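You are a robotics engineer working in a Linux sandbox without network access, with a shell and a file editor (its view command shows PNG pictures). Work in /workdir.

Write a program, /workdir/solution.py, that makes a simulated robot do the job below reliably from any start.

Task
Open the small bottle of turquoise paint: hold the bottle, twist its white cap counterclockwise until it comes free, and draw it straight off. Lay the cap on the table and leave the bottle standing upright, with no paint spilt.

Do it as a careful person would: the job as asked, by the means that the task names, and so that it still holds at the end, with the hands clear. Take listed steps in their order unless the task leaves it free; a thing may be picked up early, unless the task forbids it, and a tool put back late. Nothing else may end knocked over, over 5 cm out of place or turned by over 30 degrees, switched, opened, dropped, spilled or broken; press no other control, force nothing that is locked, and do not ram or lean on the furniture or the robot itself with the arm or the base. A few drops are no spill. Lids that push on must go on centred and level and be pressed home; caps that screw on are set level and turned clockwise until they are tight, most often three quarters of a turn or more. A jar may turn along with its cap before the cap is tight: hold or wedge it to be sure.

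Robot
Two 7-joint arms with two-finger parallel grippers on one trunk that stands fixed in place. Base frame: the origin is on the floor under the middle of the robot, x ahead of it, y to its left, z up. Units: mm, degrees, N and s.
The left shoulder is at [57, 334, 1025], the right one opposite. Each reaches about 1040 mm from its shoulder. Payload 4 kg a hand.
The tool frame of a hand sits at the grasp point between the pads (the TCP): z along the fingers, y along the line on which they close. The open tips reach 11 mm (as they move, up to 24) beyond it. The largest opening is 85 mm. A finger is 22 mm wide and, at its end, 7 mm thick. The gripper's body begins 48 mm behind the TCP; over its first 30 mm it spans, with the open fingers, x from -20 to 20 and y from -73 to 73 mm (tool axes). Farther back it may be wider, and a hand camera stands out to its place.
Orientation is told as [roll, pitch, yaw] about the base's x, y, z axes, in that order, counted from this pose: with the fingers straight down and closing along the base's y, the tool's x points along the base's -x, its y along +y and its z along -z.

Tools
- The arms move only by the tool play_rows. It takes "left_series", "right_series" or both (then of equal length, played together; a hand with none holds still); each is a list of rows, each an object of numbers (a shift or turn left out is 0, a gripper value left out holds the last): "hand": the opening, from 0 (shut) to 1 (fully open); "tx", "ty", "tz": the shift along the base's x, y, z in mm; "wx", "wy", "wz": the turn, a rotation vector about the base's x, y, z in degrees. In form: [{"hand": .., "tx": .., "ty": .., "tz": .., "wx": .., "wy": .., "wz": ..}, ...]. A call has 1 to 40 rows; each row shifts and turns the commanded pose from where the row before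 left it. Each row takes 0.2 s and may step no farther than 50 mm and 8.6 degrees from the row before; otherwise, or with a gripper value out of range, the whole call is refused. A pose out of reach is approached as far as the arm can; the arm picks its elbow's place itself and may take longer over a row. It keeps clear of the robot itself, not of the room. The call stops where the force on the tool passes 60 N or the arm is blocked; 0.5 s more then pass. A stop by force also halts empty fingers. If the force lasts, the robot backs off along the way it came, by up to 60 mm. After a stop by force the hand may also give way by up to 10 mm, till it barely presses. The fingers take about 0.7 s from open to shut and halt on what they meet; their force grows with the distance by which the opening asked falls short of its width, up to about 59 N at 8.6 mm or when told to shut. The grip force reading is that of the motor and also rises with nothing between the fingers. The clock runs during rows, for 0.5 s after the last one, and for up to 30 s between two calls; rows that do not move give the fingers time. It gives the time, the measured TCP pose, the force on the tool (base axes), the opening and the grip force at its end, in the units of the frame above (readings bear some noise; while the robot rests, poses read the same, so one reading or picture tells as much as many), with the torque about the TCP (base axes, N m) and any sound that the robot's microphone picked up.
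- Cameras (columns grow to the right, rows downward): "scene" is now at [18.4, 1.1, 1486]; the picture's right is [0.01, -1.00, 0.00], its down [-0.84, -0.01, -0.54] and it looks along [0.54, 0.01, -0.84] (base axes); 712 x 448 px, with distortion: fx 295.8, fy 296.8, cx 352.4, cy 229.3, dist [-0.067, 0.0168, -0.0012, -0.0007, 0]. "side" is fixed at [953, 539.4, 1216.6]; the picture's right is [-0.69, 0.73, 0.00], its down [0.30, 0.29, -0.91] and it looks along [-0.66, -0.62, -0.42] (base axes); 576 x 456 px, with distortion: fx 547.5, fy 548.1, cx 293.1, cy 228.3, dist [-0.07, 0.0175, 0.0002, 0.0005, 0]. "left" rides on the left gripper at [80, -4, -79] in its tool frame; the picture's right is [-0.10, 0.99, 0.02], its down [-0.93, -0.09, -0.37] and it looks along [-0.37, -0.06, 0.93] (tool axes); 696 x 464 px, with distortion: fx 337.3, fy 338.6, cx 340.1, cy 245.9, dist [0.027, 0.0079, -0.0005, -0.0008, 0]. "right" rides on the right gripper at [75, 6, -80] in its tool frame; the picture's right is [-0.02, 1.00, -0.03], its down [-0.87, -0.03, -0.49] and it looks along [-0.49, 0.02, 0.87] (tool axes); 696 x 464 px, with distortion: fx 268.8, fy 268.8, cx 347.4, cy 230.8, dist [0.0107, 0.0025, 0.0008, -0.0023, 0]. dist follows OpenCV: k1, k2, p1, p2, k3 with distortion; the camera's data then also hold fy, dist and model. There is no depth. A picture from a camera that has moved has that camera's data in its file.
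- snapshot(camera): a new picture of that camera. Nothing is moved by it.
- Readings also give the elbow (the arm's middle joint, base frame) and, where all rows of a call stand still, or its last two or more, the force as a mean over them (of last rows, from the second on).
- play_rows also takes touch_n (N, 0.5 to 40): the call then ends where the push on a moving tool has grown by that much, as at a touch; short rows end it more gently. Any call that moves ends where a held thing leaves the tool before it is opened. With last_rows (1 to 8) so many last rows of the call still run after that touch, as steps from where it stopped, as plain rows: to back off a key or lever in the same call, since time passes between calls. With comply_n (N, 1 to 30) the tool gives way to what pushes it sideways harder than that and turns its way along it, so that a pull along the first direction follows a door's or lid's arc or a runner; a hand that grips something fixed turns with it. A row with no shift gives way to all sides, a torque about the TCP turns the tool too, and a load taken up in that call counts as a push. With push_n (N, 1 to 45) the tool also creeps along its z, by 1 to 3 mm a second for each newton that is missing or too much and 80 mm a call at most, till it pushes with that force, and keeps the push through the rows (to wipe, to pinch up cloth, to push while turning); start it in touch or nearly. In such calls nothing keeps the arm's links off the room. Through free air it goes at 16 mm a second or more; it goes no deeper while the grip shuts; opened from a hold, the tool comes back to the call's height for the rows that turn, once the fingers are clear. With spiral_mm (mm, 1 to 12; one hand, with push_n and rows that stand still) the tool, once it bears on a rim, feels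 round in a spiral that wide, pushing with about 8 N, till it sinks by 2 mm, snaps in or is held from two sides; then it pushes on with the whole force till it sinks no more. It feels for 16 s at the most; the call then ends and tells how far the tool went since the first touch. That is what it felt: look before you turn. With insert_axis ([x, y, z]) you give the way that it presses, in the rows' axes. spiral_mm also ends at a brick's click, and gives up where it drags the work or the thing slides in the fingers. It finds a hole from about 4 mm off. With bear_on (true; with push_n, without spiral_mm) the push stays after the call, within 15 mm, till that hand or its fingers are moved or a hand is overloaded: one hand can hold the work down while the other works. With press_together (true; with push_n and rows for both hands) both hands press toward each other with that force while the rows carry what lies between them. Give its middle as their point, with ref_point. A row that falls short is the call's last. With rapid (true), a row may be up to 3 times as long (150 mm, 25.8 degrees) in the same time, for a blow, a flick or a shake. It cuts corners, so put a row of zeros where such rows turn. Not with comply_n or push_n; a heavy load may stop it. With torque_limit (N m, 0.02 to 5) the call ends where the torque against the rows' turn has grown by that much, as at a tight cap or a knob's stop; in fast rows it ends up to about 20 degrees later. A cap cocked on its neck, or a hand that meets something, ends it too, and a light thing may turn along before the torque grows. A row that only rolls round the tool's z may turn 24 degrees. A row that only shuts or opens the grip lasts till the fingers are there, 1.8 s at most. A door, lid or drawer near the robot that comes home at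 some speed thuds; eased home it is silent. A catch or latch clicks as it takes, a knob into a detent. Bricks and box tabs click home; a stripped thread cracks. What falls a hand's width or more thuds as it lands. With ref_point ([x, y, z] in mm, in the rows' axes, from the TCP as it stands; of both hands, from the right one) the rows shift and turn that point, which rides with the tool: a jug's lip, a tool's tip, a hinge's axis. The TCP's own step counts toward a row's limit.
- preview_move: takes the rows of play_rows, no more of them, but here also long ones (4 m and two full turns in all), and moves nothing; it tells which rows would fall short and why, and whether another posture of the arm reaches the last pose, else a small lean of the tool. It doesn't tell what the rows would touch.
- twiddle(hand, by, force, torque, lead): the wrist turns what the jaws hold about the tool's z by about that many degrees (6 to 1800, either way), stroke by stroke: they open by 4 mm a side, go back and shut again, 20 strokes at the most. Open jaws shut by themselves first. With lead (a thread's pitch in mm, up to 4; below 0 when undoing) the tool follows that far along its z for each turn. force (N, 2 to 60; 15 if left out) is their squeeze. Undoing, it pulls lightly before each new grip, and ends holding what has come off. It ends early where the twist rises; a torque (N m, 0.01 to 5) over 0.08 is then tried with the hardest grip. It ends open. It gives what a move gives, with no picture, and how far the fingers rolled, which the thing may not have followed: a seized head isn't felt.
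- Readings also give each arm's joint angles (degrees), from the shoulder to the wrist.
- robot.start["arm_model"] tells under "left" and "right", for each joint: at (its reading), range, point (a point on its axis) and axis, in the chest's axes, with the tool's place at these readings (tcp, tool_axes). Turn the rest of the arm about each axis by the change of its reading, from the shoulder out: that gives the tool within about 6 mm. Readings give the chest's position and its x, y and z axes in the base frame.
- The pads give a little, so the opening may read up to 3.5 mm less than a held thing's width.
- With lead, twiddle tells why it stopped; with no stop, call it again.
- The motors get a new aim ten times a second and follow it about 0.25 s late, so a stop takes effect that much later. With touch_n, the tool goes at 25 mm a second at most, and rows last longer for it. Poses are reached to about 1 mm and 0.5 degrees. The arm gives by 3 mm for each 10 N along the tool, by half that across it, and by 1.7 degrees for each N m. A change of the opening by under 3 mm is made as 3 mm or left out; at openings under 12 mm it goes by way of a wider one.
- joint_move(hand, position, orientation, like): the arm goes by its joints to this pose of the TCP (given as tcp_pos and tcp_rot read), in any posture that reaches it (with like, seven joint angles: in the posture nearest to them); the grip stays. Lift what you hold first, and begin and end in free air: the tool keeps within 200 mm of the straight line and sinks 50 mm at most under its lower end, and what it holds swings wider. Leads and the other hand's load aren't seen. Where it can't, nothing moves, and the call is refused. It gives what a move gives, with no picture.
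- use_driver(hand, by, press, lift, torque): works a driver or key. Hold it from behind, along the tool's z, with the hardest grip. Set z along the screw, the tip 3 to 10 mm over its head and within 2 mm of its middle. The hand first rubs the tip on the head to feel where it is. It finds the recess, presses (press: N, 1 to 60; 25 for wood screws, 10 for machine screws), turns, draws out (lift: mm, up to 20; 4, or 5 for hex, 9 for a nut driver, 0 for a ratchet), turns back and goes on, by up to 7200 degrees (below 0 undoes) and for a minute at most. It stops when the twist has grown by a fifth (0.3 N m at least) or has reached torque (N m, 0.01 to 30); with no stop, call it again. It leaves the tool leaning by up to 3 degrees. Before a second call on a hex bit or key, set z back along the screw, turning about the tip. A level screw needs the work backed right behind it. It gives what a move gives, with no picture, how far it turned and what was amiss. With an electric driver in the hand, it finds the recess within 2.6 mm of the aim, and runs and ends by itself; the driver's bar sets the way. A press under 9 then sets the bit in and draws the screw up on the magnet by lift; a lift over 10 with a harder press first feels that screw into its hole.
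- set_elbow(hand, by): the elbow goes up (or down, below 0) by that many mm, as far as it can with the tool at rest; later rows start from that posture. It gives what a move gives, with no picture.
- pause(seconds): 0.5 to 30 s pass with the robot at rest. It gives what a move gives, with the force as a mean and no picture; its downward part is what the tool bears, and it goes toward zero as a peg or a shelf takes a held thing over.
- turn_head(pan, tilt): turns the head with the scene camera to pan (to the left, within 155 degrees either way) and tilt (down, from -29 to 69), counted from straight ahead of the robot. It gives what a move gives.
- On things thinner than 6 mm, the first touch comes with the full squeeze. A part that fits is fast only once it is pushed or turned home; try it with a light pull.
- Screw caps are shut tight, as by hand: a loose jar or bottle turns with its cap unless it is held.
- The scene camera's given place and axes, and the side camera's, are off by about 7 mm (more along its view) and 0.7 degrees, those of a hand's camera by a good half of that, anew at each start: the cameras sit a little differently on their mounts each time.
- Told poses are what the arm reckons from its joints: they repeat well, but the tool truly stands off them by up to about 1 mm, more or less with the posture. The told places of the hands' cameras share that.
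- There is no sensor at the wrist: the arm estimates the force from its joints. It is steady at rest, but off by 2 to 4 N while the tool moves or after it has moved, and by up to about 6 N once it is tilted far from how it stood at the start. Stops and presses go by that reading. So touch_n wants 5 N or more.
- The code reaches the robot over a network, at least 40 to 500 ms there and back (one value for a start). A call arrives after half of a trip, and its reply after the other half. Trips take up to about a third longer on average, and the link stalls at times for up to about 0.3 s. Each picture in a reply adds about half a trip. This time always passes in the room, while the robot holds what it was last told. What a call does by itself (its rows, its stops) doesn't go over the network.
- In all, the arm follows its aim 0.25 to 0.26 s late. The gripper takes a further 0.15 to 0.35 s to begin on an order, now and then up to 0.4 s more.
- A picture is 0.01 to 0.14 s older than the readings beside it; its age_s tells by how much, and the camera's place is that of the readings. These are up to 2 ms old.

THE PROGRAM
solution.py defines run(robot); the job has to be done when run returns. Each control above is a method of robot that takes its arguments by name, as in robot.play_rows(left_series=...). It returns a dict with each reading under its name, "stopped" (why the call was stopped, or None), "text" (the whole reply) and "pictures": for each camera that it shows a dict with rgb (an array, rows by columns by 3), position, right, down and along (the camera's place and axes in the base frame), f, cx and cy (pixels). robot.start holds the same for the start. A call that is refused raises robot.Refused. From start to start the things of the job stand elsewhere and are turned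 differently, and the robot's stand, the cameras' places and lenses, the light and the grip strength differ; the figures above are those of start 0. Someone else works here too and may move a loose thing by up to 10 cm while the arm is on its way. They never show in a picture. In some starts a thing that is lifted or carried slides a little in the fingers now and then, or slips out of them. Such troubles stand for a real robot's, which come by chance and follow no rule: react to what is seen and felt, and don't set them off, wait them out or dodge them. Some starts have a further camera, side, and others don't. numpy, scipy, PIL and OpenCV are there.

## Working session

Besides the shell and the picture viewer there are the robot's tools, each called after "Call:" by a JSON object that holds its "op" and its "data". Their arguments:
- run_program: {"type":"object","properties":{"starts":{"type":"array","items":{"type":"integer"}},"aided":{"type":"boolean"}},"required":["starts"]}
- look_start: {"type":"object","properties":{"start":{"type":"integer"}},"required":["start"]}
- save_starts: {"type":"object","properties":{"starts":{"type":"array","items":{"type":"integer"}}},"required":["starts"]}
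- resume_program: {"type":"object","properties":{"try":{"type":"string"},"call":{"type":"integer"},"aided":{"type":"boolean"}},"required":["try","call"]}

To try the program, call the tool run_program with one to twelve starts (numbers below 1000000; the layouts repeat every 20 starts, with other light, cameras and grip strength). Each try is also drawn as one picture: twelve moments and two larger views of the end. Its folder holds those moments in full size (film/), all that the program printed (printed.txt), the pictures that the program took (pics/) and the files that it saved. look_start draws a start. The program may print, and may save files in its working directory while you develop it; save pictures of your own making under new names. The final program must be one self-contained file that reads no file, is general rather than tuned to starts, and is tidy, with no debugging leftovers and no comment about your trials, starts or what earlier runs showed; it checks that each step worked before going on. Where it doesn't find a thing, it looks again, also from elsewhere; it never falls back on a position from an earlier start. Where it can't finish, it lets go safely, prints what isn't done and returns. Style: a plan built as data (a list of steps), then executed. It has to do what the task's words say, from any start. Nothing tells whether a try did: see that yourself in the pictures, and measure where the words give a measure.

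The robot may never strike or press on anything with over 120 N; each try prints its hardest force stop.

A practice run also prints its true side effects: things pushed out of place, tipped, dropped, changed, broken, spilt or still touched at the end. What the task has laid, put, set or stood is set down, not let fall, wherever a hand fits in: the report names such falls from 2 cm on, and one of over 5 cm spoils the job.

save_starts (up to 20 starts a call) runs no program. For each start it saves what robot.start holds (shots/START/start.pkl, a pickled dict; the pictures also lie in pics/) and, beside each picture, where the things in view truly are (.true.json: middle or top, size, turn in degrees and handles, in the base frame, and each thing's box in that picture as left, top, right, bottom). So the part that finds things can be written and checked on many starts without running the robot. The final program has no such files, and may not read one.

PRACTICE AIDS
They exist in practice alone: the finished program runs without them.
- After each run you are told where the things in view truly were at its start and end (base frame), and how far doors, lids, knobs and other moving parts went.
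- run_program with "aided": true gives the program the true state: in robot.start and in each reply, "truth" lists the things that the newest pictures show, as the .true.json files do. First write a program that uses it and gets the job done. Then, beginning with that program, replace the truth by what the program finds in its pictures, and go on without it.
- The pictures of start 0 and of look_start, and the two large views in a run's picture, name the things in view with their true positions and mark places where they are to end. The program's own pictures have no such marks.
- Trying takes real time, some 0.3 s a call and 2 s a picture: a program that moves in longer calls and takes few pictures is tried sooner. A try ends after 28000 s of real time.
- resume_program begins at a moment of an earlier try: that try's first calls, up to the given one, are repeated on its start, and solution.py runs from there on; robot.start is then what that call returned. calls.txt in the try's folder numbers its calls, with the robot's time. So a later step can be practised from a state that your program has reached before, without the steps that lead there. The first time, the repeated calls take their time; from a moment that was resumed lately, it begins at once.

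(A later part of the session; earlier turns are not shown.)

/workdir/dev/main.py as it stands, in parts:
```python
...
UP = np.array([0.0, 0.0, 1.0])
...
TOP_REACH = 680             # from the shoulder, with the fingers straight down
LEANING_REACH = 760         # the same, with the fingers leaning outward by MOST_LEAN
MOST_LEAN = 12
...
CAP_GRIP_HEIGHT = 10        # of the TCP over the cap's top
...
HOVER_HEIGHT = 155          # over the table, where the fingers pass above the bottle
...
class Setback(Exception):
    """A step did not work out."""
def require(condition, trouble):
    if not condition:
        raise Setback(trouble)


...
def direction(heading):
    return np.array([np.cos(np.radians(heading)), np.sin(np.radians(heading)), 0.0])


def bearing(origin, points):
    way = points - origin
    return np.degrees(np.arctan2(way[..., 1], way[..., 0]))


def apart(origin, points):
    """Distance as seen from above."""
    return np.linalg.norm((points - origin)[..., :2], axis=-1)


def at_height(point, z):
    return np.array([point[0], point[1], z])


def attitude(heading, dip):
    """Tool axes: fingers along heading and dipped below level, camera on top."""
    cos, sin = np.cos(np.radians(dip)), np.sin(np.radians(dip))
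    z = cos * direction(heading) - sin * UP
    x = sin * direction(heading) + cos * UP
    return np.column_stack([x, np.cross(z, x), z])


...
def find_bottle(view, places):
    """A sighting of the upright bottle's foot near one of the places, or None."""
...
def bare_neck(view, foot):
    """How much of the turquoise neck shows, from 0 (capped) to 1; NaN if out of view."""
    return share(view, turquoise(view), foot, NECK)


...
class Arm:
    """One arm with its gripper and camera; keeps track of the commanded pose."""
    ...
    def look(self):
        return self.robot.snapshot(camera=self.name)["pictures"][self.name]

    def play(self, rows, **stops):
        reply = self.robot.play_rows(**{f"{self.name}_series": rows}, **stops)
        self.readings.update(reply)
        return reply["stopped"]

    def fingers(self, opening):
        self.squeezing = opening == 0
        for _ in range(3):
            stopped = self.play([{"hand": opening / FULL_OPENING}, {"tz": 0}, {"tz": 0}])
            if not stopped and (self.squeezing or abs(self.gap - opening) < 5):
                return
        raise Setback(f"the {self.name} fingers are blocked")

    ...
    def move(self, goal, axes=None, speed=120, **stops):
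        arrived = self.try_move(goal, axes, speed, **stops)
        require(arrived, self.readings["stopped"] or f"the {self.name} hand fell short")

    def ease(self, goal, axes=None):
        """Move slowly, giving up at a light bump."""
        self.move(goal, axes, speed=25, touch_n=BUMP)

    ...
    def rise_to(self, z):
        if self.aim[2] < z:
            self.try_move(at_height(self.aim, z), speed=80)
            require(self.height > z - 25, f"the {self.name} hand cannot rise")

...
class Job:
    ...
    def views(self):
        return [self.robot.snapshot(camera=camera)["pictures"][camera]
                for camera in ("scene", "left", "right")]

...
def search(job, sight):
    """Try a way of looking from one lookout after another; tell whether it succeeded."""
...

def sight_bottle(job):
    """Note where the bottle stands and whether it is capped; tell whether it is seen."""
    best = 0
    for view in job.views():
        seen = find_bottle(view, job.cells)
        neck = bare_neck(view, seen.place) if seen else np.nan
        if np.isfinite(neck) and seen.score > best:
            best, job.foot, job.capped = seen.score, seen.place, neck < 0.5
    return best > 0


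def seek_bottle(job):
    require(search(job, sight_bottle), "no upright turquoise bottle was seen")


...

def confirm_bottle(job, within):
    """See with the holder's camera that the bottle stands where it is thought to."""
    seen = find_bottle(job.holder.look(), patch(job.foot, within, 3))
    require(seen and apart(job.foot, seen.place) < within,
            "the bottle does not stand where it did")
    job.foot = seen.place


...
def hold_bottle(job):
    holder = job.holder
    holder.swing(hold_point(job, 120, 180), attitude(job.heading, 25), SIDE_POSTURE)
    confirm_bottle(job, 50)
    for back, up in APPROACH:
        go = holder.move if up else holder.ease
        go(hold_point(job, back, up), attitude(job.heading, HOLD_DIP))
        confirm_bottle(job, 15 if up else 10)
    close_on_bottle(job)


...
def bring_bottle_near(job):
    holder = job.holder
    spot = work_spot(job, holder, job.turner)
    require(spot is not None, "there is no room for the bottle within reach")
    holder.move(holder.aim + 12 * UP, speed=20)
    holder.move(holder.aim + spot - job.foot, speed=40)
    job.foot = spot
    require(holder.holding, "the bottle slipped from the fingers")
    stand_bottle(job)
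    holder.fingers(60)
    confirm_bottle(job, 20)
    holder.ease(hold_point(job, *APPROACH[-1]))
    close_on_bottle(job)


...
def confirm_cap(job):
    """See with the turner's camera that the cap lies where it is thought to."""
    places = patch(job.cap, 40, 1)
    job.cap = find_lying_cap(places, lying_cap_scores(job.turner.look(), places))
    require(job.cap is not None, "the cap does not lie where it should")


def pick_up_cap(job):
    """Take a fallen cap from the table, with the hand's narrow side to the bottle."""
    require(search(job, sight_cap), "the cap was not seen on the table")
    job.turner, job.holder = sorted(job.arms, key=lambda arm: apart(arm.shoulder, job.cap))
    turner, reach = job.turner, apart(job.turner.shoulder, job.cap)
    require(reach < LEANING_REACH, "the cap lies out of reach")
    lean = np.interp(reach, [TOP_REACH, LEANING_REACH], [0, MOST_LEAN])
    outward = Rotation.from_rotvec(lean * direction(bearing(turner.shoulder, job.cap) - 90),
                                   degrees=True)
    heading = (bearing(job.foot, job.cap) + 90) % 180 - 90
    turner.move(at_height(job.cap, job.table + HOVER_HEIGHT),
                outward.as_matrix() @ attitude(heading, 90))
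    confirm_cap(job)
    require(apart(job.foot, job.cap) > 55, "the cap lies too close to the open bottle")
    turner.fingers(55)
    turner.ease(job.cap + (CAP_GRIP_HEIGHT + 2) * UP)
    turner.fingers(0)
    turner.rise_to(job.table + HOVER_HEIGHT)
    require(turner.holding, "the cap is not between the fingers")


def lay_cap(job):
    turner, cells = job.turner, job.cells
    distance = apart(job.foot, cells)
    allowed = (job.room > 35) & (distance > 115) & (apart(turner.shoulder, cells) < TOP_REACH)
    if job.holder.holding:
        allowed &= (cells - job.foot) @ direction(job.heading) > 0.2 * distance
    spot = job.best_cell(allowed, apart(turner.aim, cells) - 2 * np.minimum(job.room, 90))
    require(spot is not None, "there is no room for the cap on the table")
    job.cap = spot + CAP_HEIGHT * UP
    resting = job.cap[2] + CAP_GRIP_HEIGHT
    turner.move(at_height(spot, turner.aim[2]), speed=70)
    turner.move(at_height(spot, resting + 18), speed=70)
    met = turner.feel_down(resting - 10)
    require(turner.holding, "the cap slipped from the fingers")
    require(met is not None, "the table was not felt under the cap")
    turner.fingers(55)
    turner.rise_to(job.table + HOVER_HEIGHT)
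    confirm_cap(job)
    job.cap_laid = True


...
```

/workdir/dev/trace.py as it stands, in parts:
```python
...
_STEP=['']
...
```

```bash
cd /workdir && python3 - <<'E'
import pickle,glob
from PIL import Image,ImageDraw
ims=[]
for r,idx in (('82',[0,2]),('83',[1,3]),('84',[3]),('65',[3])):
    L=[e for e in pickle.load(open(f'runs/010_start{r}/log.pkl','rb')) if e['tag']=='pick_up_cap']
    ims+=[(r+L[i]['cam'],L[i]['pic']['rgb']) for i in idx]
M=Image.new('RGB',(490*3,325*2))
for k,(n,i) in enumerate(ims):
    i=Image.fromarray(i);i=i.resize((int(i.width*.7),int(i.height*.7)),Image.LANCZOS);ImageDraw.Draw(i).text((3,3),n,fill='yellow');M.paste(i,((k%3)*490,(k//3)*325))
M.save('dev/m.png')
E
for s in 65 84; do grep -A32 "== pick_up" runs/010_start$s/trace.txt | grep -v snap | cut -c1-190; done
```

```text
== pick_up_cap
94 turn_ r [0, 0, 0, 0] 189.2 [540.3, -219.8, 1049.8] oz 1049.5 F [-1.4, 0.0, 0.0] Tz -0.06 gap 85.2 0.1 [36, 5, 18, 112, 17, 31, -31]  
      find_lying_cap [769.7, 306.2, 771.5]
98 play_ l [230, 86, -138, 58] 195.1 [768.9, 306.7, 911.2] oz 1049.8 F [-1.4, -0.2, -1.3] Tz -0.1 gap 85.2 0.0 [6, 61, 20, 31, -18, 85, -57]  
      find_lying_cap [775.7, 299.0, 771.5]
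100 play_ l [0, 0, 0, 0] 197.4 [768.6, 306.5, 911.4] oz 1049.8 F [0.1, 0.4, -2.4] Tz -0.08 gap 55.2 0.0 [6, 61, 20, 31, -18, 84, -57]  
101 play_ l [6, -7, -128, 0] 203.4 [773.7, 299.0, 783.3] oz 1049.9 F [1.2, 0.3, -0.2] Tz 0.18 gap 55.2 0.1 [8, 68, 18, 41, -19, 69, -56]  
102 play_ l [0, 0, 0, 0] 205.3 [774.1, 298.6, 784.1] oz 1049.9 F [1.2, 0.3, 0.0] Tz 0.18 gap 30.7 62.9 [8, 68, 18, 41, -19, 69, -56]  
103 play_ l [0, 0, 128, 0] 207.8 [773.9, 298.5, 911.4] oz 1049.8 F [-0.4, 0.1, -1.9] Tz -0.07 gap 30.7 62.7 [6, 63, 19, 28, -17, 86, -59]  
   -> table 756.5 foot [695.7, 173.6, 756.5] cap [775.7, 299.0, 771.5] heading 36.3
== lay_cap
104 play_ l [-40, 1, 0, 0] 209.3 [734.3, 299.4, 911.4] oz 1049.8 F [0.4, -0.3, -1.4] Tz 0.01 gap 30.7 62.8 [9, 54, 19, 47, -16, 76, -56]  
105 play_ l [0, 0, -112, 0] 211.7 [734.6, 299.3, 799.7] oz 1049.9 F [0.2, 0.4, -1.0] Tz -0.02 gap 30.7 62.8 [10, 60, 19, 56, -19, 62, -54]  
106 play_ l [0, 0, -28, 0] 215.9 [734.6, 299.6, 784.5] oz 1049.9 F [-0.6, -0.5, 1.0] Tz 0.07 gap 30.7 62.3 [10, 61, 18, 56, -19, 60, -53] stopped in row 17 (left hand): TOUCH 
107 play_ l [0, 0, 0, 0] 217.8 [734.6, 299.5, 784.5] oz 1049.9 F [-0.5, -0.6, 0.7] Tz 0.04 gap 55.2 0.0 [10, 61, 18, 56, -19, 60, -53]  
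108 play_ l [0, 0, 127, 0] 220.3 [734.4, 300.0, 911.3] oz 1049.9 F [-0.4, -0.4, 0.1] Tz -0.1 gap 55.2 0.1 [9, 54, 20, 47, -17, 76, -56]  
      find_lying_cap [734.6, 300.7, 771.5]
   -> table 756.5 foot [695.7, 173.6, 756.5] cap [734.6, 300.7, 771.5] heading 36.3
== check_result
      find_bottle [0.74, [694.1, 184.3, 756.5]]
      bare_neck 1.0
      find_bottle [0.96, [700.2, 169.5, 756.5]]
      bare_neck 1.0
      find_bottle [1.0, [695.9, 173.7, 756.5]]
      bare_neck 1.0
== pick_up_cap
92 turn_ r [0, 0, 0, 0] 178.7 [539.8, -220.5, 1050.2] oz 1050.2 F [-0.9, 0.5, 0.3] Tz -0.24 gap 85.1 0.0 [33, 5, 15, 112, 19, 31, -32]  
      find_lying_cap [696.8, 166.1, 770.7]
96 play_ l [157, -54, -139, 69] 183.5 [697.1, 166.0, 911.3] oz 1050.1 F [-0.5, -0.5, 0.1] Tz 0.05 gap 85.1 0.0 [21, 56, 20, 42, -17, 84, -78]  
      find_lying_cap [708.2, 182.1, 770.7]
98 play_ l [0, 0, 0, 0] 185.6 [696.6, 166.2, 910.9] oz 1050.2 F [-0.7, 0.1, 0.5] Tz 0.04 gap 55.1 0.3 [21, 56, 20, 42, -17, 84, -78]  
99 play_ l [11, 16, -128, 0] 191.4 [707.4, 181.3, 783.2] oz 1050.2 F [-0.3, 1.1, -0.4] Tz 0.18 gap 55.1 0.1 [20, 64, 19, 50, -18, 69, -75]  
100 play_ l [0, 0, 0, 0] 193.5 [707.3, 181.2, 783.6] oz 1050.2 F [-0.3, 1.0, -0.3] Tz 0.17 gap 30.0 82.4 [20, 64, 19, 50, -18, 69, -75]  
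101 play_ l [0, 0, 128, 0] 195.8 [707.0, 181.7, 911.5] oz 1050.2 F [0.3, 1.7, 0.3] Tz 0.1 gap 30.0 81.5 [19, 57, 20, 39, -16, 85, -78]  
   -> table 755.7 foot [677.1, 108.9, 755.7] cap [708.2, 182.1, 770.7] heading 39.9
== lay_cap
102 play_ l [12, 34, 0, 0] 197.0 [718.7, 215.3, 911.3] oz 1050.2 F [1.1, 0.2, 1.3] Tz 0.02 gap 30.0 81.5 [15, 58, 20, 37, -17, 86, -75]  
103 play_ l [0, 0, -112, 0] 199.3 [718.6, 214.9, 799.1] oz 1050.2 F [-0.2, 0.4, 1.5] Tz 0.07 gap 30.0 81.6 [16, 63, 18, 48, -17, 72, -73]  
104 play_ l [0, 0, -28, 0] 203.8 [719.6, 215.4, 783.8] oz 1050.2 F [1.2, 0.0, 1.4] Tz 0.01 gap 30.0 81.8 [16, 64, 18, 48, -18, 70, -73] stopped in row 19 (left hand): TOUCH 
105 play_ l [0, 0, 0, 0] 205.6 [719.6, 215.4, 783.8] oz 1050.2 F [1.6, 0.0, 0.6] Tz 0.01 gap 55.5 0.1 [16, 64, 18, 48, -18, 70, -73]  
106 play_ l [0, 0, 127, 0] 208.0 [719.2, 215.2, 911.0] oz 1050.2 F [-0.6, 2.2, 1.0] Tz 0.01 gap 55.5 0.1 [15, 58, 19, 37, -16, 86, -75]  
      find_lying_cap [720.5, 216.1, 770.7]
   -> table 755.7 foot [677.1, 108.9, 755.7] cap [720.5, 216.1, 770.7] heading 39.9
== check_result
      find_bottle [0.79, [677.1, 108.9, 755.7]]
      bare_neck 1.0
      find_bottle [0.98, [689.1, 132.5, 755.7]]
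      bare_neck 1.0
      find_bottle [0.55, [687.7, 118.6, 755.7]]
      bare_neck nan
```

View /workdir/dev/m.png

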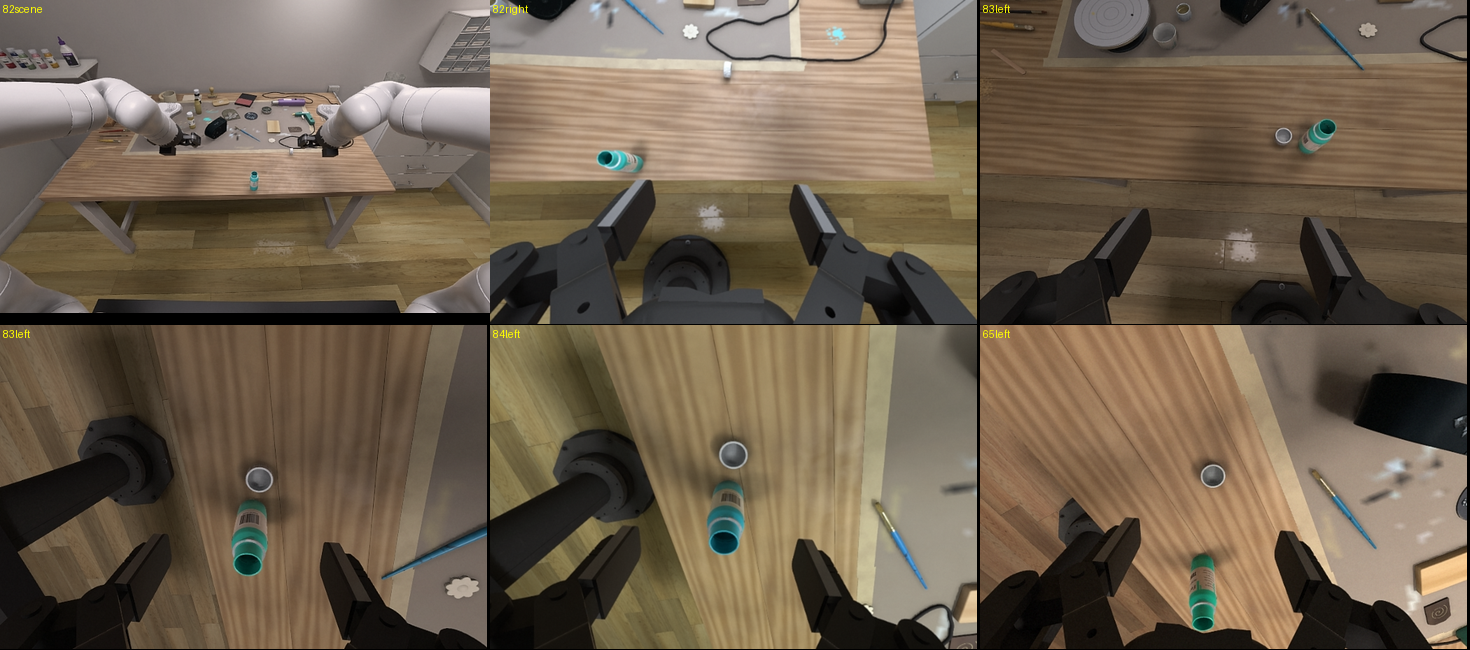

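```bash
cd /workdir && python3 - <<'E'
s=open('dev/main.py').read()
def rep(a,b,n=1):
    global s
    assert s.count(a)==n,(a,s.count(a))
    s=s.replace(a,b)
a=s.index('def sight_bottle');b=s.index('def seek_bottle')
s=s[:a]+'''def sight_bottle(job):
    """Note where the bottle stands and whether it is capped; tell whether it is seen."""
    best = 0
    for view in job.views():
        seen = find_bottle(view, job.cells)
        if seen:
            neck = bare_neck(view, seen.place)
            trust = seen.score / np.linalg.norm(view["position"] - seen.place)
            if np.isfinite(neck) and trust > best:
                best, job.foot, job.capped = trust, seen.place, neck < 0.5
    return best > 0


'''+s[b:]
rep('''def confirm_bottle(job, within):
    """See with the holder's camera that the bottle stands where it is thought to."""
    seen = find_bottle(job.holder.look(),''','''def confirm_bottle(job, arm, within):
    """See with a hand's camera that the bottle stands where it is thought to."""
    seen = find_bottle(arm.look(),''')
rep('confirm_bottle(job, 50)','confirm_bottle(job, holder, 50)')
rep('confirm_bottle(job, 15 if','confirm_bottle(job, holder, 15 if')
rep('confirm_bottle(job, 20)','confirm_bottle(job, holder, 20)')
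a=s.index('def pick_up_cap');b=s.index('def lay_cap')
s=s[:a]+'''def hover_over_cap(job):
    """Go above the lying cap, with the hand's narrow side toward the bottle."""
    shoulder = job.turner.shoulder
    reach = apart(shoulder, job.cap)
    require(reach < LEANING_REACH, "the cap lies out of reach")
    lean = np.interp(reach, [TOP_REACH, LEANING_REACH], [0, np.radians(MOST_LEAN)])
    outward = Rotation.from_rotvec(lean * direction(bearing(shoulder, job.cap) - 90))
    heading = (bearing(job.foot, job.cap) + 90) % 180 - 90
    job.turner.move(at_height(job.cap, job.table + HOVER_HEIGHT),
                    outward.as_matrix() @ attitude(heading, 90))


def pick_up_cap(job):
    require(search(job, sight_cap), "the cap was not seen on the table")
    job.turner, job.holder = sorted(job.arms, key=lambda arm: apart(arm.shoulder, job.cap))
    turner = job.turner
    for _ in range(2):
        hover_over_cap(job)
        confirm_cap(job)
        if apart(job.foot, job.cap) < 100:
            confirm_bottle(job, turner, 40)
    require(apart(job.foot, job.cap) > 45, "the cap lies too close to the open bottle")
    turner.fingers(55)
    turner.ease(job.cap + (CAP_GRIP_HEIGHT + 2) * UP)
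    turner.fingers(0)
    turner.rise_to(job.table + HOVER_HEIGHT)
    require(turner.holding, "the cap is not between the fingers")


'''+s[b:]
open('dev/main.py','w').write(s)
E
cat > dev/shove.py <<'E'

# ---- DEV pretended shove (belief is off until look k) and forced slip of the bottle
_cb=confirm_bottle;_sb=sight_bottle;_K=[None]
def sight_bottle(job):
    o=_sb(job)
    if _K[0] is None:
        rng=np.random.default_rng(int(abs(job.robot.start['pictures']['scene']['f'])*1000))
        d=rng.uniform(40,100)*direction(rng.uniform(0,360));job.foot=job.foot+d;_K[0]=rng.integers(0,3);print('SHOVE',-d.round(),'seen at look',_K[0])
    return o
def confirm_bottle(job,arm,within):
    _K[0]-=1
    if _K[0]<0: _cb(job,arm,within)
_move=Arm.move;_D=[0]
def _dmove(s,goal,axes=None,speed=120,**k):
    if _STEP[0]=='bring_bottle_near' and speed==40 and not _D[0]:
        _D[0]=1;print('FORCED SLIP')
        d=(goal-s.aim);d=d/np.linalg.norm(d)*8;r=dict(tx=d[0],ty=d[1])
        s.play([r,r]+[dict(r,hand=.55)]*4);s.aim=s.aim+6*d
        raise Setback('forced slip')
    return _move(s,goal,axes,speed,**k)
Arm.move=_dmove
E
cat dev/main.py dev/trace.py dev/shove.py > solution.py
```

```text
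(no output)
```

Call:
{"op": "run_program", "data": {"starts": [85,86,88,89,101,102,104,105], "aided": true}}

```text
start 85: the program ran to its end; ended at 214 s after 122 calls; force stops 0; side effects: none; picture: runs/011_start85/film.png
truly, at the start (base frame, mm): turquoise paint bottle middle [834.0, 121.0, 804.0], turned -124.0 degrees; turquoise paint bottle cap middle [834.0, 121.0, 848.0], turned -124.0 degrees; cream rosette middle [889.0, -41.0, 759.0], turned -74.0 degrees
truly, at the end (base frame, mm): turquoise paint bottle middle [694.0, 157.0, 804.0], turned -126.0 degrees; turquoise paint bottle cap middle [732.0, 263.0, 764.0], turned -167.0 degrees; small blue brush middle [928.0, 156.0, 760.0], turned 110.0 degrees; black timer case middle [994.0, 277.0, 800.0], turned -126.0 degrees; white mixing cup middle [916.0, 452.0, 773.0], turned -86.0 degrees; cream rosette middle [889.0, -41.0, 759.0], turned -74.0 degrees; upturned cap of gold paint middle [1046.0, 432.0, 766.0], turned -55.0 degrees; turntable plate middle [928.0, 583.0, 799.0], turned to 0.0 degrees (shut 0.0, open 360.0); turntable stand middle [928.0, 583.0, 773.0], turned -30.0 degrees; winged plaque middle [1135.0, 229.0, 764.0], turned -28.0 degrees
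truly, parts that move: turntable plate turns from 0 (shut) to 360 (open) degrees: 0 at the start, 0 to 0 on the way, 0 at the end
SHOVE [ 11. -38.  -0.] seen at look 1
Could not take hold of the bottle: the bottle does not stand where it did
FORCED SLIP
Could not bring the bottle within reach: forced slip
Done: the bottle stands open and its cap lies on the table.

start 86: the program ran to its end; ended at 178 s after 92 calls; force stops 0; side effects: none; picture: runs/011_start86/film.png
truly, at the start (base frame, mm): turquoise paint bottle middle [679.0, 169.0, 804.0], turned 3.0 degrees; turquoise paint bottle cap middle [679.0, 169.0, 848.0], turned 3.0 degrees
truly, at the end (base frame, mm): turquoise paint bottle middle [681.0, 171.0, 804.0], turned 4.0 degrees; turquoise paint bottle cap middle [724.0, 269.0, 764.0], turned -36.0 degrees; white mixing cup middle [974.0, 306.0, 773.0], turned -119.0 degrees; black timer case middle [1020.0, 124.0, 805.0], turned -131.0 degrees; small blue brush middle [938.0, -42.0, 761.0], turned 24.0 degrees; turntable plate middle [1030.0, 444.0, 799.0], turned to 0.0 degrees (shut 0.0, open 360.0); upturned cap of gold paint middle [1068.0, 263.0, 766.0], turned -84.0 degrees; turntable stand middle [1030.0, 444.0, 774.0], turned -133.0 degrees; gold paint bottle cap middle [1099.0, 320.0, 849.0], turned -25.0 degrees; gold paint bottle middle [1099.0, 320.0, 805.0], turned -25.0 degrees; cream rosette middle [917.0, -183.0, 760.0], turned -86.0 degrees
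truly, parts that move: turntable plate turns from 0 (shut) to 360 (open) degrees: 0 at the start, 0 to 0 on the way, 0 at the end
SHOVE [ 11. -70.  -0.] seen at look 1
Could not take hold of the bottle: the bottle does not stand where it did
Done: the bottle stands open and its cap lies on the table.

start 88: the program ran to its end; ended at 235 s after 123 calls; force stops 0; side effects: none; picture: runs/011_start88/film.png
truly, at the start (base frame, mm): turquoise paint bottle middle [759.0, 162.0, 813.0], turned 141.0 degrees; turquoise paint bottle cap middle [759.0, 162.0, 857.0], turned 141.0 degrees
truly, at the end (base frame, mm): turquoise paint bottle middle [699.0, 172.0, 813.0], turned 135.0 degrees; turquoise paint bottle cap middle [664.0, 279.0, 772.0], turned 95.0 degrees; small blue brush middle [890.0, 39.0, 769.0], turned 45.0 degrees; black timer case middle [958.0, 257.0, 810.0], turned -125.0 degrees; cream rosette middle [944.0, 7.0, 768.0], turned -106.0 degrees; white mixing cup middle [919.0, 475.0, 782.0], turned -111.0 degrees; turntable plate middle [906.0, 621.0, 808.0], turned to 0.0 degrees (shut 0.0, open 360.0); turntable stand middle [906.0, 621.0, 782.0], turned -104.0 degrees
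truly, parts that move: turntable plate turns from 0 (shut) to 360 (open) degrees: 0 at the start, 0 to 0 on the way, 0 at the end
SHOVE [ -1. -59.  -0.] seen at look 1
Could not take hold of the bottle: the bottle does not stand where it did
FORCED SLIP
Could not bring the bottle within reach: forced slip
Done: the bottle stands open and its cap lies on the table.

start 89: the program ran to its end; ended at 247 s after 125 calls; force stops 0; side effects: none; picture: runs/011_start89/film.png
truly, at the start (base frame, mm): turquoise paint bottle middle [774.0, -2.0, 805.0], turned 55.0 degrees; turquoise paint bottle cap middle [774.0, -2.0, 849.0], turned 55.0 degrees; cream rosette middle [872.0, -177.0, 760.0], turned -91.0 degrees
truly, at the end (base frame, mm): turquoise paint bottle middle [660.0, -59.0, 805.0], turned 65.0 degrees; turquoise paint bottle cap middle [694.0, -168.0, 764.0], turned 27.0 degrees; cream rosette middle [872.0, -177.0, 760.0], turned -91.0 degrees; small blue brush middle [959.0, -152.0, 761.0], turned 90.0 degrees; square-cornered wood block middle [1056.0, -278.0, 763.0], turned -8.0 degrees; black timer case middle [1027.0, 47.0, 804.0], turned -136.0 degrees; glue gun cord middle [925.0, -481.0, 765.0]; powdered wood tag middle [1022.0, -401.0, 759.0], turned -92.0 degrees
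truly, parts that move: turntable plate turns from 0 (shut) to 360 (open) degrees: 0 at the start, 0 to 0 on the way, 0 at the end
SHOVE [-35. -57.  -0.] seen at look 2
Could not take hold of the bottle: the bottle does not stand where it did
FORCED SLIP
Could not bring the bottle within reach: forced slip
Done: the bottle stands open and its cap lies on the table.

start 101: the program ran to its end; ended at 235 s after 120 calls; force stops 0; side effects: none; picture: runs/011_start101/film.png
truly, at the start (base frame, mm): turquoise paint bottle middle [801.0, 246.0, 803.0], turned 122.0 degrees; turquoise paint bottle cap middle [801.0, 246.0, 847.0], turned 122.0 degrees
truly, at the end (base frame, mm): turquoise paint bottle middle [713.0, 259.0, 803.0], turned 116.0 degrees; turquoise paint bottle cap middle [712.0, 373.0, 762.0], turned 76.0 degrees; black timer case middle [953.0, 294.0, 802.0], turned -126.0 degrees; small blue brush middle [897.0, 154.0, 759.0], turned 102.0 degrees; cream rosette middle [854.0, 24.0, 758.0], turned -37.0 degrees; white mixing cup middle [970.0, 506.0, 771.0], turned -84.0 degrees; turntable plate middle [897.0, 642.0, 797.0], turned to -0.0 degrees (shut 0.0, open 360.0); upturned cap of gold paint middle [1025.0, 394.0, 764.0], turned -94.0 degrees; gold paint bottle cap middle [1046.0, 456.0, 847.0], turned -68.0 degrees; turntable stand middle [897.0, 642.0, 772.0], turned -141.0 degrees; gold paint bottle middle [1046.0, 456.0, 803.0], turned -68.0 degrees; winged plaque middle [1114.0, 242.0, 763.0], turned -90.0 degrees; rinse jar middle [1080.0, 587.0, 800.0], turned -121.0 degrees
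truly, parts that move: turntable plate turns from 0 (shut) to 360 (open) degrees: -0 at the start, -0 to -0 on the way, -0 at the end
SHOVE [-83.  19.  -0.] seen at look 0
Could not take hold of the bottle: the bottle does not stand where it did
FORCED SLIP
Could not bring the bottle within reach: forced slip
Done: the bottle stands open and its cap lies on the table.

start 102: the program ran to its end; ended at 167 s after 93 calls; force stops 0; side effects: none; picture: runs/011_start102/film.png
truly, at the start (base frame, mm): turquoise paint bottle middle [587.0, -18.0, 805.0], turned 47.0 degrees; turquoise paint bottle cap middle [587.0, -18.0, 849.0], turned 47.0 degrees
truly, at the end (base frame, mm): turquoise paint bottle middle [590.0, -19.0, 805.0], turned 49.0 degrees; turquoise paint bottle cap middle [682.0, -92.0, 764.0], turned 10.0 degrees; cream rosette middle [900.0, -119.0, 760.0], turned -49.0 degrees; small blue brush middle [953.0, 15.0, 761.0], turned 49.0 degrees; square-cornered wood block middle [1016.0, -135.0, 763.0], turned 0.0 degrees; glue gun cord middle [902.0, -364.0, 765.0]; black timer case middle [941.0, 182.0, 799.0], turned -127.0 degrees; powdered wood tag middle [1001.0, -261.0, 759.0], turned -84.0 degrees
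truly, parts that move: turntable plate turns from 0 (shut) to 360 (open) degrees: -0 at the start, -0 to -0 on the way, -0 at the end
SHOVE [-17. -40.  -0.] seen at look 2
Could not take hold of the bottle: the bottle does not stand where it did
Done: the bottle stands open and its cap lies on the table.

start 104: the program ran to its end; ended at 232 s after 122 calls; force stops 0; side effects: none; picture: runs/011_start104/film.png
truly, at the start (base frame, mm): turquoise paint bottle middle [781.0, 88.0, 803.0], turned 23.0 degrees; turquoise paint bottle cap middle [781.0, 88.0, 847.0], turned 23.0 degrees; cream rosette middle [846.0, -125.0, 758.0], turned -65.0 degrees
truly, at the end (base frame, mm): turquoise paint bottle middle [684.0, 130.0, 803.0], turned 27.0 degrees; turquoise paint bottle cap middle [696.0, 244.0, 763.0], turned -15.0 degrees; small blue brush middle [900.0, -8.0, 759.0], turned 114.0 degrees; cream rosette middle [846.0, -125.0, 758.0], turned -65.0 degrees; black timer case middle [994.0, 184.0, 798.0], turned -132.0 degrees; upturned cap of gold paint middle [991.0, 298.0, 765.0], turned -42.0 degrees; white mixing cup middle [992.0, 372.0, 772.0], turned -113.0 degrees; turntable plate middle [979.0, 491.0, 798.0], turned to 0.0 degrees (shut 0.0, open 360.0); turntable stand middle [979.0, 491.0, 772.0], turned -57.0 degrees
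truly, parts that move: turntable plate turns from 0 (shut) to 360 (open) degrees: 0 at the start, 0 to 0 on the way, 0 at the end
SHOVE [ 20. -69.  -0.] seen at look 0
Could not take hold of the bottle: the bottle does not stand where it did
FORCED SLIP
Could not bring the bottle within reach: forced slip
Done: the bottle stands open and its cap lies on the table.

start 105: the program ran to its end; ended at 221 s after 124 calls; force stops 0; side effects: none; picture: runs/011_start105/film.png
truly, at the start (base frame, mm): turquoise paint bottle middle [834.0, 121.0, 804.0], turned -124.0 degrees
truly, at the end (base frame, mm): turquoise paint bottle middle [697.0, 156.0, 804.0], turned -136.0 degrees; turquoise paint bottle cap middle [732.0, 263.0, 764.0], turned -176.0 degrees; small blue brush middle [928.0, 156.0, 760.0], turned 110.0 degrees; black timer case middle [994.0, 277.0, 800.0], turned -126.0 degrees; white mixing cup middle [916.0, 452.0, 773.0], turned -86.0 degrees; cream rosette middle [889.0, -41.0, 759.0], turned -74.0 degrees; upturned cap of gold paint middle [1046.0, 432.0, 766.0], turned -55.0 degrees; turntable plate middle [928.0, 583.0, 799.0], turned to 0.0 degrees (shut 0.0, open 360.0); turntable stand middle [928.0, 583.0, 773.0], turned -30.0 degrees; winged plaque middle [1135.0, 229.0, 764.0], turned -28.0 degrees
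truly, parts that move: turntable plate turns from 0 (shut) to 360 (open) degrees: 0 at the start, 0 to 0 on the way, 0 at the end
SHOVE [41.  2. -0.] seen at look 2
Could not take hold of the bottle: the bottle does not stand where it did
FORCED SLIP
Could not bring the bottle within reach: forced slip
Done: the bottle stands open and its cap lies on the table.
```

```bash
cd /workdir && cat dev/main.py dev/trace.py > solution.py
```

```text
(no output)
```

Call:
{"op": "run_program", "data": {"starts": [1200,3421,5562,7783,9904,12345,23446,34567,45688,56789,678901,789005]}}

```text
start 1200: the program ran to its end; ended at 136 s after 87 calls; force stops 0; side effects: none; picture: runs/012_start1200/film.png
truly, at the start (base frame, mm): turquoise paint bottle middle [668.0, 99.0, 812.0], turned 176.0 degrees; turquoise paint bottle cap middle [668.0, 99.0, 856.0], turned 176.0 degrees; white mixing cup middle [900.0, 367.0, 781.0], turned -91.0 degrees; cream rosette middle [873.0, -37.0, 767.0], turned -107.0 degrees; turntable plate middle [905.0, 535.0, 807.0], turned to 0.0 degrees (shut 0.0, open 360.0)
truly, at the end (base frame, mm): turquoise paint bottle middle [668.0, 99.0, 812.0], turned 176.0 degrees; turquoise paint bottle cap middle [668.0, 99.0, 856.0], turned 176.0 degrees; white mixing cup middle [900.0, 367.0, 781.0], turned -91.0 degrees
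truly, parts that move: turntable plate turns from 0 (shut) to 360 (open) degrees: 0 at the start, 0 to 0 on the way, 0 at the end
Could not take hold of the bottle: the bottle does not stand where it did
Could not take hold of the bottle: the bottle does not stand where it did
Could not take hold of the bottle: the bottle does not stand where it did
Could not take hold of the bottle: the bottle does not stand where it did
Could not take hold of the bottle: the bottle does not stand where it did
Could not take hold of the bottle: the bottle does not stand where it did
Not done: taking the cap off; laying the cap on the table; making sure that the bottle stands upright

start 3421: the program ran to its end; ended at 170 s after 87 calls; force stops 0; side effects: none; picture: runs/012_start3421/film.png
truly, at the start (base frame, mm): turquoise paint bottle middle [801.0, 246.0, 803.0], turned 122.0 degrees
truly, at the end (base frame, mm): turquoise paint bottle middle [720.0, 266.0, 803.0], turned 121.0 degrees; turquoise paint bottle cap middle [719.0, 373.0, 762.0], turned 83.0 degrees; black timer case middle [953.0, 294.0, 802.0], turned -126.0 degrees; small blue brush middle [897.0, 154.0, 759.0], turned 102.0 degrees; cream rosette middle [854.0, 24.0, 758.0], turned -37.0 degrees; white mixing cup middle [970.0, 506.0, 771.0], turned -84.0 degrees; upturned cap of gold paint middle [1025.0, 394.0, 764.0], turned -94.0 degrees; turntable plate middle [897.0, 642.0, 797.0], turned to -0.0 degrees (shut 0.0, open 360.0); gold paint bottle cap middle [1046.0, 456.0, 847.0], turned -68.0 degrees; turntable stand middle [897.0, 642.0, 772.0], turned -141.0 degrees; gold paint bottle middle [1046.0, 456.0, 803.0], turned -68.0 degrees; winged plaque middle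 [1114.0, 242.0, 763.0], turned -90.0 degrees; rinse jar middle [1080.0, 587.0, 800.0], turned -121.0 degrees; empty uncapped paint bottle middle [1132.0, 496.0, 803.0], turned -109.0 degrees
truly, parts that move: turntable plate turns from 0 (shut) to 360 (open) degrees: -0 at the start, -0 to -0 on the way, -0 at the end
Done: the bottle stands open and its cap lies on the table.

start 5562: the program ran to its end; ended at 170 s after 81 calls; force stops 0; side effects: none; picture: runs/012_start5562/film.png
truly, at the start (base frame, mm): turquoise paint bottle middle [587.0, -18.0, 805.0], turned 47.0 degrees; turquoise paint bottle cap middle [587.0, -18.0, 849.0], turned 47.0 degrees
truly, at the end (base frame, mm): turquoise paint bottle middle [587.0, -22.0, 805.0], turned 48.0 degrees; turquoise paint bottle cap middle [686.0, -87.0, 764.0], turned 8.0 degrees; cream rosette middle [900.0, -119.0, 760.0], turned -49.0 degrees; small blue brush middle [953.0, 15.0, 761.0], turned 49.0 degrees; square-cornered wood block middle [1016.0, -135.0, 763.0], turned 0.0 degrees; glue gun cord middle [902.0, -364.0, 765.0]; black timer case middle [941.0, 182.0, 799.0], turned -127.0 degrees; powdered wood tag middle [1001.0, -261.0, 759.0], turned -84.0 degrees
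Done: the bottle stands open and its cap lies on the table.

start 7783: the program ran to its end; ended at 150 s after 81 calls; force stops 0; side effects: none; picture: runs/012_start7783/film.png
truly, at the start (base frame, mm): turquoise paint bottle middle [681.0, 81.0, 810.0], turned 53.0 degrees; turquoise paint bottle cap middle [681.0, 81.0, 854.0], turned 53.0 degrees
truly, at the end (base frame, mm): turquoise paint bottle middle [681.0, 86.0, 810.0], turned 55.0 degrees; turquoise paint bottle cap middle [680.0, 199.0, 770.0], turned 14.0 degrees; white mixing cup middle [917.0, 381.0, 779.0], turned -133.0 degrees; small blue brush middle [922.0, 19.0, 767.0], turned 36.0 degrees; black timer case middle [1001.0, 202.0, 811.0], turned -129.0 degrees; cream rosette middle [941.0, -52.0, 766.0], turned -97.0 degrees; upturned cap of gold paint middle [993.0, 350.0, 772.0], turned -59.0 degrees; turntable plate middle [953.0, 497.0, 805.0], turned to 0.0 degrees (shut 0.0, open 360.0); turntable stand middle [953.0, 497.0, 780.0], turned -136.0 degrees
truly, parts that move: turntable plate turns from 0 (shut) to 360 (open) degrees: 0 at the start, 0 to 0 on the way, 0 at the end
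Done: the bottle stands open and its cap lies on the table.

start 9904: the program ran to its end; ended at 177 s after 88 calls; force stops 0; side effects: none; picture: runs/012_start9904/film.png
truly, at the start (base frame, mm): turquoise paint bottle middle [781.0, 88.0, 803.0], turned 23.0 degrees; turquoise paint bottle cap middle [781.0, 88.0, 847.0], turned 23.0 degrees
truly, at the end (base frame, mm): turquoise paint bottle middle [684.0, 132.0, 803.0], turned 25.0 degrees; turquoise paint bottle cap middle [704.0, 242.0, 763.0], turned -15.0 degrees; small blue brush middle [900.0, -8.0, 759.0], turned 114.0 degrees; black timer case middle [994.0, 184.0, 798.0], turned -132.0 degrees; cream rosette middle [846.0, -125.0, 758.0], turned -65.0 degrees; upturned cap of gold paint middle [991.0, 298.0, 765.0], turned -42.0 degrees; white mixing cup middle [992.0, 372.0, 772.0], turned -113.0 degrees; turntable plate middle [979.0, 491.0, 798.0], turned to 0.0 degrees (shut 0.0, open 360.0); turntable stand middle [979.0, 491.0, 772.0], turned -57.0 degrees
truly, parts that move: turntable plate turns from 0 (shut) to 360 (open) degrees: 0 at the start, 0 to 0 on the way, 0 at the end
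Done: the bottle stands open and its cap lies on the table.

start 12345: the program ran to its end; ended at 188 s after 89 calls; force stops 0; side effects: none; picture: runs/012_start12345/film.png
truly, at the start (base frame, mm): turquoise paint bottle middle [834.0, 121.0, 804.0], turned -124.0 degrees; turquoise paint bottle cap middle [834.0, 121.0, 848.0], turned -124.0 degrees
truly, at the end (base frame, mm): turquoise paint bottle middle [695.0, 157.0, 804.0], turned -129.0 degrees; turquoise paint bottle cap middle [727.0, 265.0, 764.0], turned -169.0 degrees; small blue brush middle [928.0, 156.0, 760.0], turned 110.0 degrees; black timer case middle [994.0, 277.0, 800.0], turned -126.0 degrees; white mixing cup middle [916.0, 452.0, 773.0], turned -86.0 degrees; cream rosette middle [889.0, -41.0, 759.0], turned -74.0 degrees; upturned cap of gold paint middle [1046.0, 432.0, 766.0], turned -55.0 degrees; turntable plate middle [928.0, 583.0, 799.0], turned to 0.0 degrees (shut 0.0, open 360.0); turntable stand middle [928.0, 583.0, 773.0], turned -30.0 degrees; winged plaque middle [1135.0, 229.0, 764.0], turned -28.0 degrees
truly, parts that move: turntable plate turns from 0 (shut) to 360 (open) degrees: 0 at the start, 0 to 0 on the way, 0 at the end
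Done: the bottle stands open and its cap lies on the table.

start 23446: the program ran to its end; ended at 160 s after 80 calls; force stops 0; side effects: none; picture: runs/012_start23446/film.png
truly, at the start (base frame, mm): turquoise paint bottle middle [679.0, 169.0, 804.0], turned 3.0 degrees; turquoise paint bottle cap middle [679.0, 169.0, 848.0], turned 3.0 degrees
truly, at the end (base frame, mm): turquoise paint bottle middle [679.0, 171.0, 804.0], turned 4.0 degrees; turquoise paint bottle cap middle [733.0, 271.0, 764.0], turned -37.0 degrees; white mixing cup middle [974.0, 306.0, 773.0], turned -119.0 degrees; black timer case middle [1020.0, 124.0, 805.0], turned -131.0 degrees; turntable plate middle [1030.0, 444.0, 799.0], turned to 0.0 degrees (shut 0.0, open 360.0); upturned cap of gold paint middle [1068.0, 263.0, 766.0], turned -84.0 degrees; small blue brush middle [938.0, -42.0, 761.0], turned 24.0 degrees; gold paint bottle cap middle [1099.0, 320.0, 849.0], turned -25.0 degrees; turntable stand middle [1030.0, 444.0, 774.0], turned -133.0 degrees; gold paint bottle middle [1099.0, 320.0, 805.0], turned -25.0 degrees; cream rosette middle [917.0, -183.0, 760.0], turned -86.0 degrees
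truly, parts that move: turntable plate turns from 0 (shut) to 360 (open) degrees: 0 at the start, 0 to 0 on the way, 0 at the end
Done: the bottle stands open and its cap lies on the table.

start 34567: the program ran to its end; ended at 150 s after 80 calls; force stops 0; side effects: none; picture: runs/012_start34567/film.png
truly, at the start (base frame, mm): turquoise paint bottle middle [677.0, 86.0, 803.0], turned 97.0 degrees; turquoise paint bottle cap middle [677.0, 86.0, 847.0], turned 97.0 degrees
truly, at the end (base frame, mm): turquoise paint bottle middle [678.0, 88.0, 803.0], turned 96.0 degrees; turquoise paint bottle cap middle [675.0, 204.0, 762.0], turned 57.0 degrees; cream rosette middle [886.0, -65.0, 758.0], turned -122.0 degrees; black timer case middle [962.0, 248.0, 801.0], turned -128.0 degrees; white mixing cup middle [938.0, 381.0, 771.0], turned -132.0 degrees; small blue brush middle [947.0, 47.0, 759.0], turned 18.0 degrees; glue gun cord middle [895.0, -309.0, 763.0]; square-cornered wood block middle [1033.0, -70.0, 761.0], turned -1.0 degrees
Done: the bottle stands open and its cap lies on the table.

start 45688: the program ran to its end; ended at 162 s after 88 calls; force stops 0; side effects: none; picture: runs/012_start45688/film.png
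truly, at the start (base frame, mm): turquoise paint bottle middle [759.0, 162.0, 813.0], turned 141.0 degrees; turquoise paint bottle cap middle [759.0, 162.0, 857.0], turned 141.0 degrees
truly, at the end (base frame, mm): turquoise paint bottle middle [698.0, 176.0, 813.0], turned 146.0 degrees; turquoise paint bottle cap middle [696.0, 287.0, 772.0], turned 108.0 degrees; black timer case middle [958.0, 257.0, 810.0], turned -125.0 degrees; small blue brush middle [890.0, 39.0, 769.0], turned 45.0 degrees; white mixing cup middle [919.0, 475.0, 782.0], turned -111.0 degrees; cream rosette middle [944.0, 7.0, 768.0], turned -106.0 degrees; turntable plate middle [906.0, 621.0, 808.0], turned to 0.0 degrees (shut 0.0, open 360.0); turntable stand middle [906.0, 621.0, 782.0], turned -104.0 degrees; winged plaque middle [1112.0, 207.0, 773.0], turned -32.0 degrees
truly, parts that move: turntable plate turns from 0 (shut) to 360 (open) degrees: 0 at the start, 0 to 0 on the way, 0 at the end
Done: the bottle stands open and its cap lies on the table.

start 56789: the program ran to its end; ended at 173 s after 89 calls; force stops 0; side effects: none; picture: runs/012_start56789/film.png
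truly, at the start (base frame, mm): turquoise paint bottle middle [774.0, -2.0, 805.0], turned 55.0 degrees; turquoise paint bottle cap middle [774.0, -2.0, 849.0], turned 55.0 degrees
truly, at the end (base frame, mm): turquoise paint bottle middle [662.0, -64.0, 805.0], turned 55.0 degrees; turquoise paint bottle cap middle [711.0, -163.0, 764.0], turned 21.0 degrees; cream rosette middle [872.0, -177.0, 760.0], turned -91.0 degrees; small blue brush middle [959.0, -152.0, 761.0], turned 90.0 degrees; black timer case middle [1027.0, 47.0, 804.0], turned -136.0 degrees; square-cornered wood block middle [1056.0, -278.0, 763.0], turned -8.0 degrees; glue gun cord middle [925.0, -481.0, 765.0]; powdered wood tag middle [1022.0, -401.0, 759.0], turned -92.0 degrees
Done: the bottle stands open and its cap lies on the table.

start 678901: the program ran to its end; ended at 166 s after 88 calls; force stops 0; side effects: none; picture: runs/012_start678901/film.png
truly, at the start (base frame, mm): turquoise paint bottle middle [801.0, 246.0, 803.0], turned 122.0 degrees; turquoise paint bottle cap middle [801.0, 246.0, 847.0], turned 122.0 degrees
truly, at the end (base frame, mm): turquoise paint bottle middle [714.0, 257.0, 803.0], turned 119.0 degrees; turquoise paint bottle cap middle [731.0, 368.0, 762.0], turned 79.0 degrees; black timer case middle [953.0, 294.0, 802.0], turned -126.0 degrees; small blue brush middle [897.0, 154.0, 759.0], turned 102.0 degrees; cream rosette middle [854.0, 24.0, 758.0], turned -37.0 degrees; white mixing cup middle [970.0, 506.0, 771.0], turned -84.0 degrees; upturned cap of gold paint middle [1025.0, 394.0, 764.0], turned -94.0 degrees; gold paint bottle cap middle [1046.0, 456.0, 847.0], turned -68.0 degrees; turntable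 plate middle [897.0, 642.0, 797.0], turned to -0.0 degrees (shut 0.0, open 360.0); gold paint bottle middle [1046.0, 456.0, 803.0], turned -68.0 degrees; turntable stand middle [897.0, 642.0, 772.0], turned -141.0 degrees; winged plaque middle [1114.0, 242.0, 763.0], turned -90.0 degrees; rinse jar middle [1080.0, 587.0, 800.0], turned -121.0 degrees; empty uncapped paint bottle middle [1132.0, 496.0, 803.0], turned -109.0 degrees
truly, parts that move: turntable plate turns from 0 (shut) to 360 (open) degrees: -0 at the start, -0 to -0 on the way, -0 at the end
Done: the bottle stands open and its cap lies on the table.

start 789005: the program ran to its end; ended at 175 s after 88 calls; force stops 0; side effects: none; picture: runs/012_start789005/film.png
truly, at the start (base frame, mm): turquoise paint bottle middle [834.0, 121.0, 804.0], turned -124.0 degrees; turquoise paint bottle cap middle [834.0, 121.0, 848.0], turned -124.0 degrees
truly, at the end (base frame, mm): turquoise paint bottle middle [696.0, 156.0, 804.0], turned -129.0 degrees; turquoise paint bottle cap middle [728.0, 264.0, 764.0], turned -171.0 degrees; small blue brush middle [928.0, 156.0, 760.0], turned 110.0 degrees; black timer case middle [994.0, 277.0, 800.0], turned -126.0 degrees; white mixing cup middle [916.0, 452.0, 773.0], turned -86.0 degrees; cream rosette middle [889.0, -41.0, 759.0], turned -74.0 degrees; upturned cap of gold paint middle [1046.0, 432.0, 766.0], turned -55.0 degrees; turntable plate middle [928.0, 583.0, 799.0], turned to 0.0 degrees (shut 0.0, open 360.0); turntable stand middle [928.0, 583.0, 773.0], turned -30.0 degrees; winged plaque middle [1135.0, 229.0, 764.0], turned -28.0 degrees
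truly, parts that move: turntable plate turns from 0 (shut) to 360 (open) degrees: 0 at the start, 0 to 0 on the way, 0 at the end
Done: the bottle stands open and its cap lies on the table.
```

```bash
cd /workdir && grep -v "play_" runs/012_start1200/trace.txt | sed -n 8,36p | cut -c1-170; python3 - <<'E'
import pickle,glob
from PIL import Image,ImageDraw
L=pickle.load(open('runs/012_start1200/log.pkl','rb'))
ims=[(e['tag']+e['cam'],e['pic']['rgb']) for e in L[4:8]]
M=Image.new('RGB',(560*2,372*2))
for k,(n,i) in enumerate(ims):
    i=Image.fromarray(i);i=i.resize((int(i.width*.8),int(i.height*.8)),Image.LANCZOS);ImageDraw.Draw(i).text((3,3),n,fill='yellow');M.paste(i,((k%2)*560,(k//2)*372))
M.save('dev/m.png')
E
```

```text
   -> table 768.0 foot None cap None heading None
== seek_bottle
9 turn_ r [0, 0, 0, 0] 22.0 [590.1, -220.1, 1050.3] oz 1049.9 F [-1.5, 0.2, 1.5] Tz 0.03 gap 85.3 0.1 [31, 12, 17, 104, 10, 32, -22]  
10 snap scene []
11 snap left []
12 snap right []
      find_bottle [0.78, [656.9, 90.7, 768.0]]
      bare_neck 0.0
      find_bottle [0.37, [669.1, 98.2, 768.0]]
      bare_neck 0.0
      find_bottle [0.97, [667.4, 97.1, 768.0]]
      bare_neck 0.0
   -> table 768.0 foot [667.4, 97.1, 768.0] cap None heading None
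== feel_table
   -> table 794.7 foot [667.4, 97.1, 794.7] cap None heading None
== share_work
   -> table 794.7 foot [667.4, 97.1, 794.7] cap None heading 50.7
== hold_bottle
20 joint r [0, 0, 0, 0] 39.5 [591.7, 4.5, 1022.5] oz 1050.1 F [0.2, -0.1, 1.4] Tz -0.13 gap 85.3 0.1 [-13, 33, -44, 116, 32, -21, 1]  
21 snap right []
      find_bottle [0.63, [658.1, 87.7, 794.7]]
23 snap right []
      find_bottle [0.4, [645.7, 72.7, 794.7]]
   -> table 794.7 foot [658.1, 87.7, 794.7] cap None heading 50.7
27 joint r [0, 0, 0, 0] 51.1 [539.8, -219.9, 1050.3] oz 1050.1 F [-0.7, -0.5, 0.7] Tz 0.07 gap 85.3 0.0 [30, 5, 12, 111, 19, 32, -32]  
== seek_bottle
28 turn_ r [0, 0, 0, 0] 52.2 [539.9, -219.8, 1049.9] oz 1050.1 F [-0.8, -0.6, 0.7] Tz 0.07 gap 85.3 0.1 [30, 5, 12, 111, 19, 32, -32]  
29 snap scene []
30 snap left []
```

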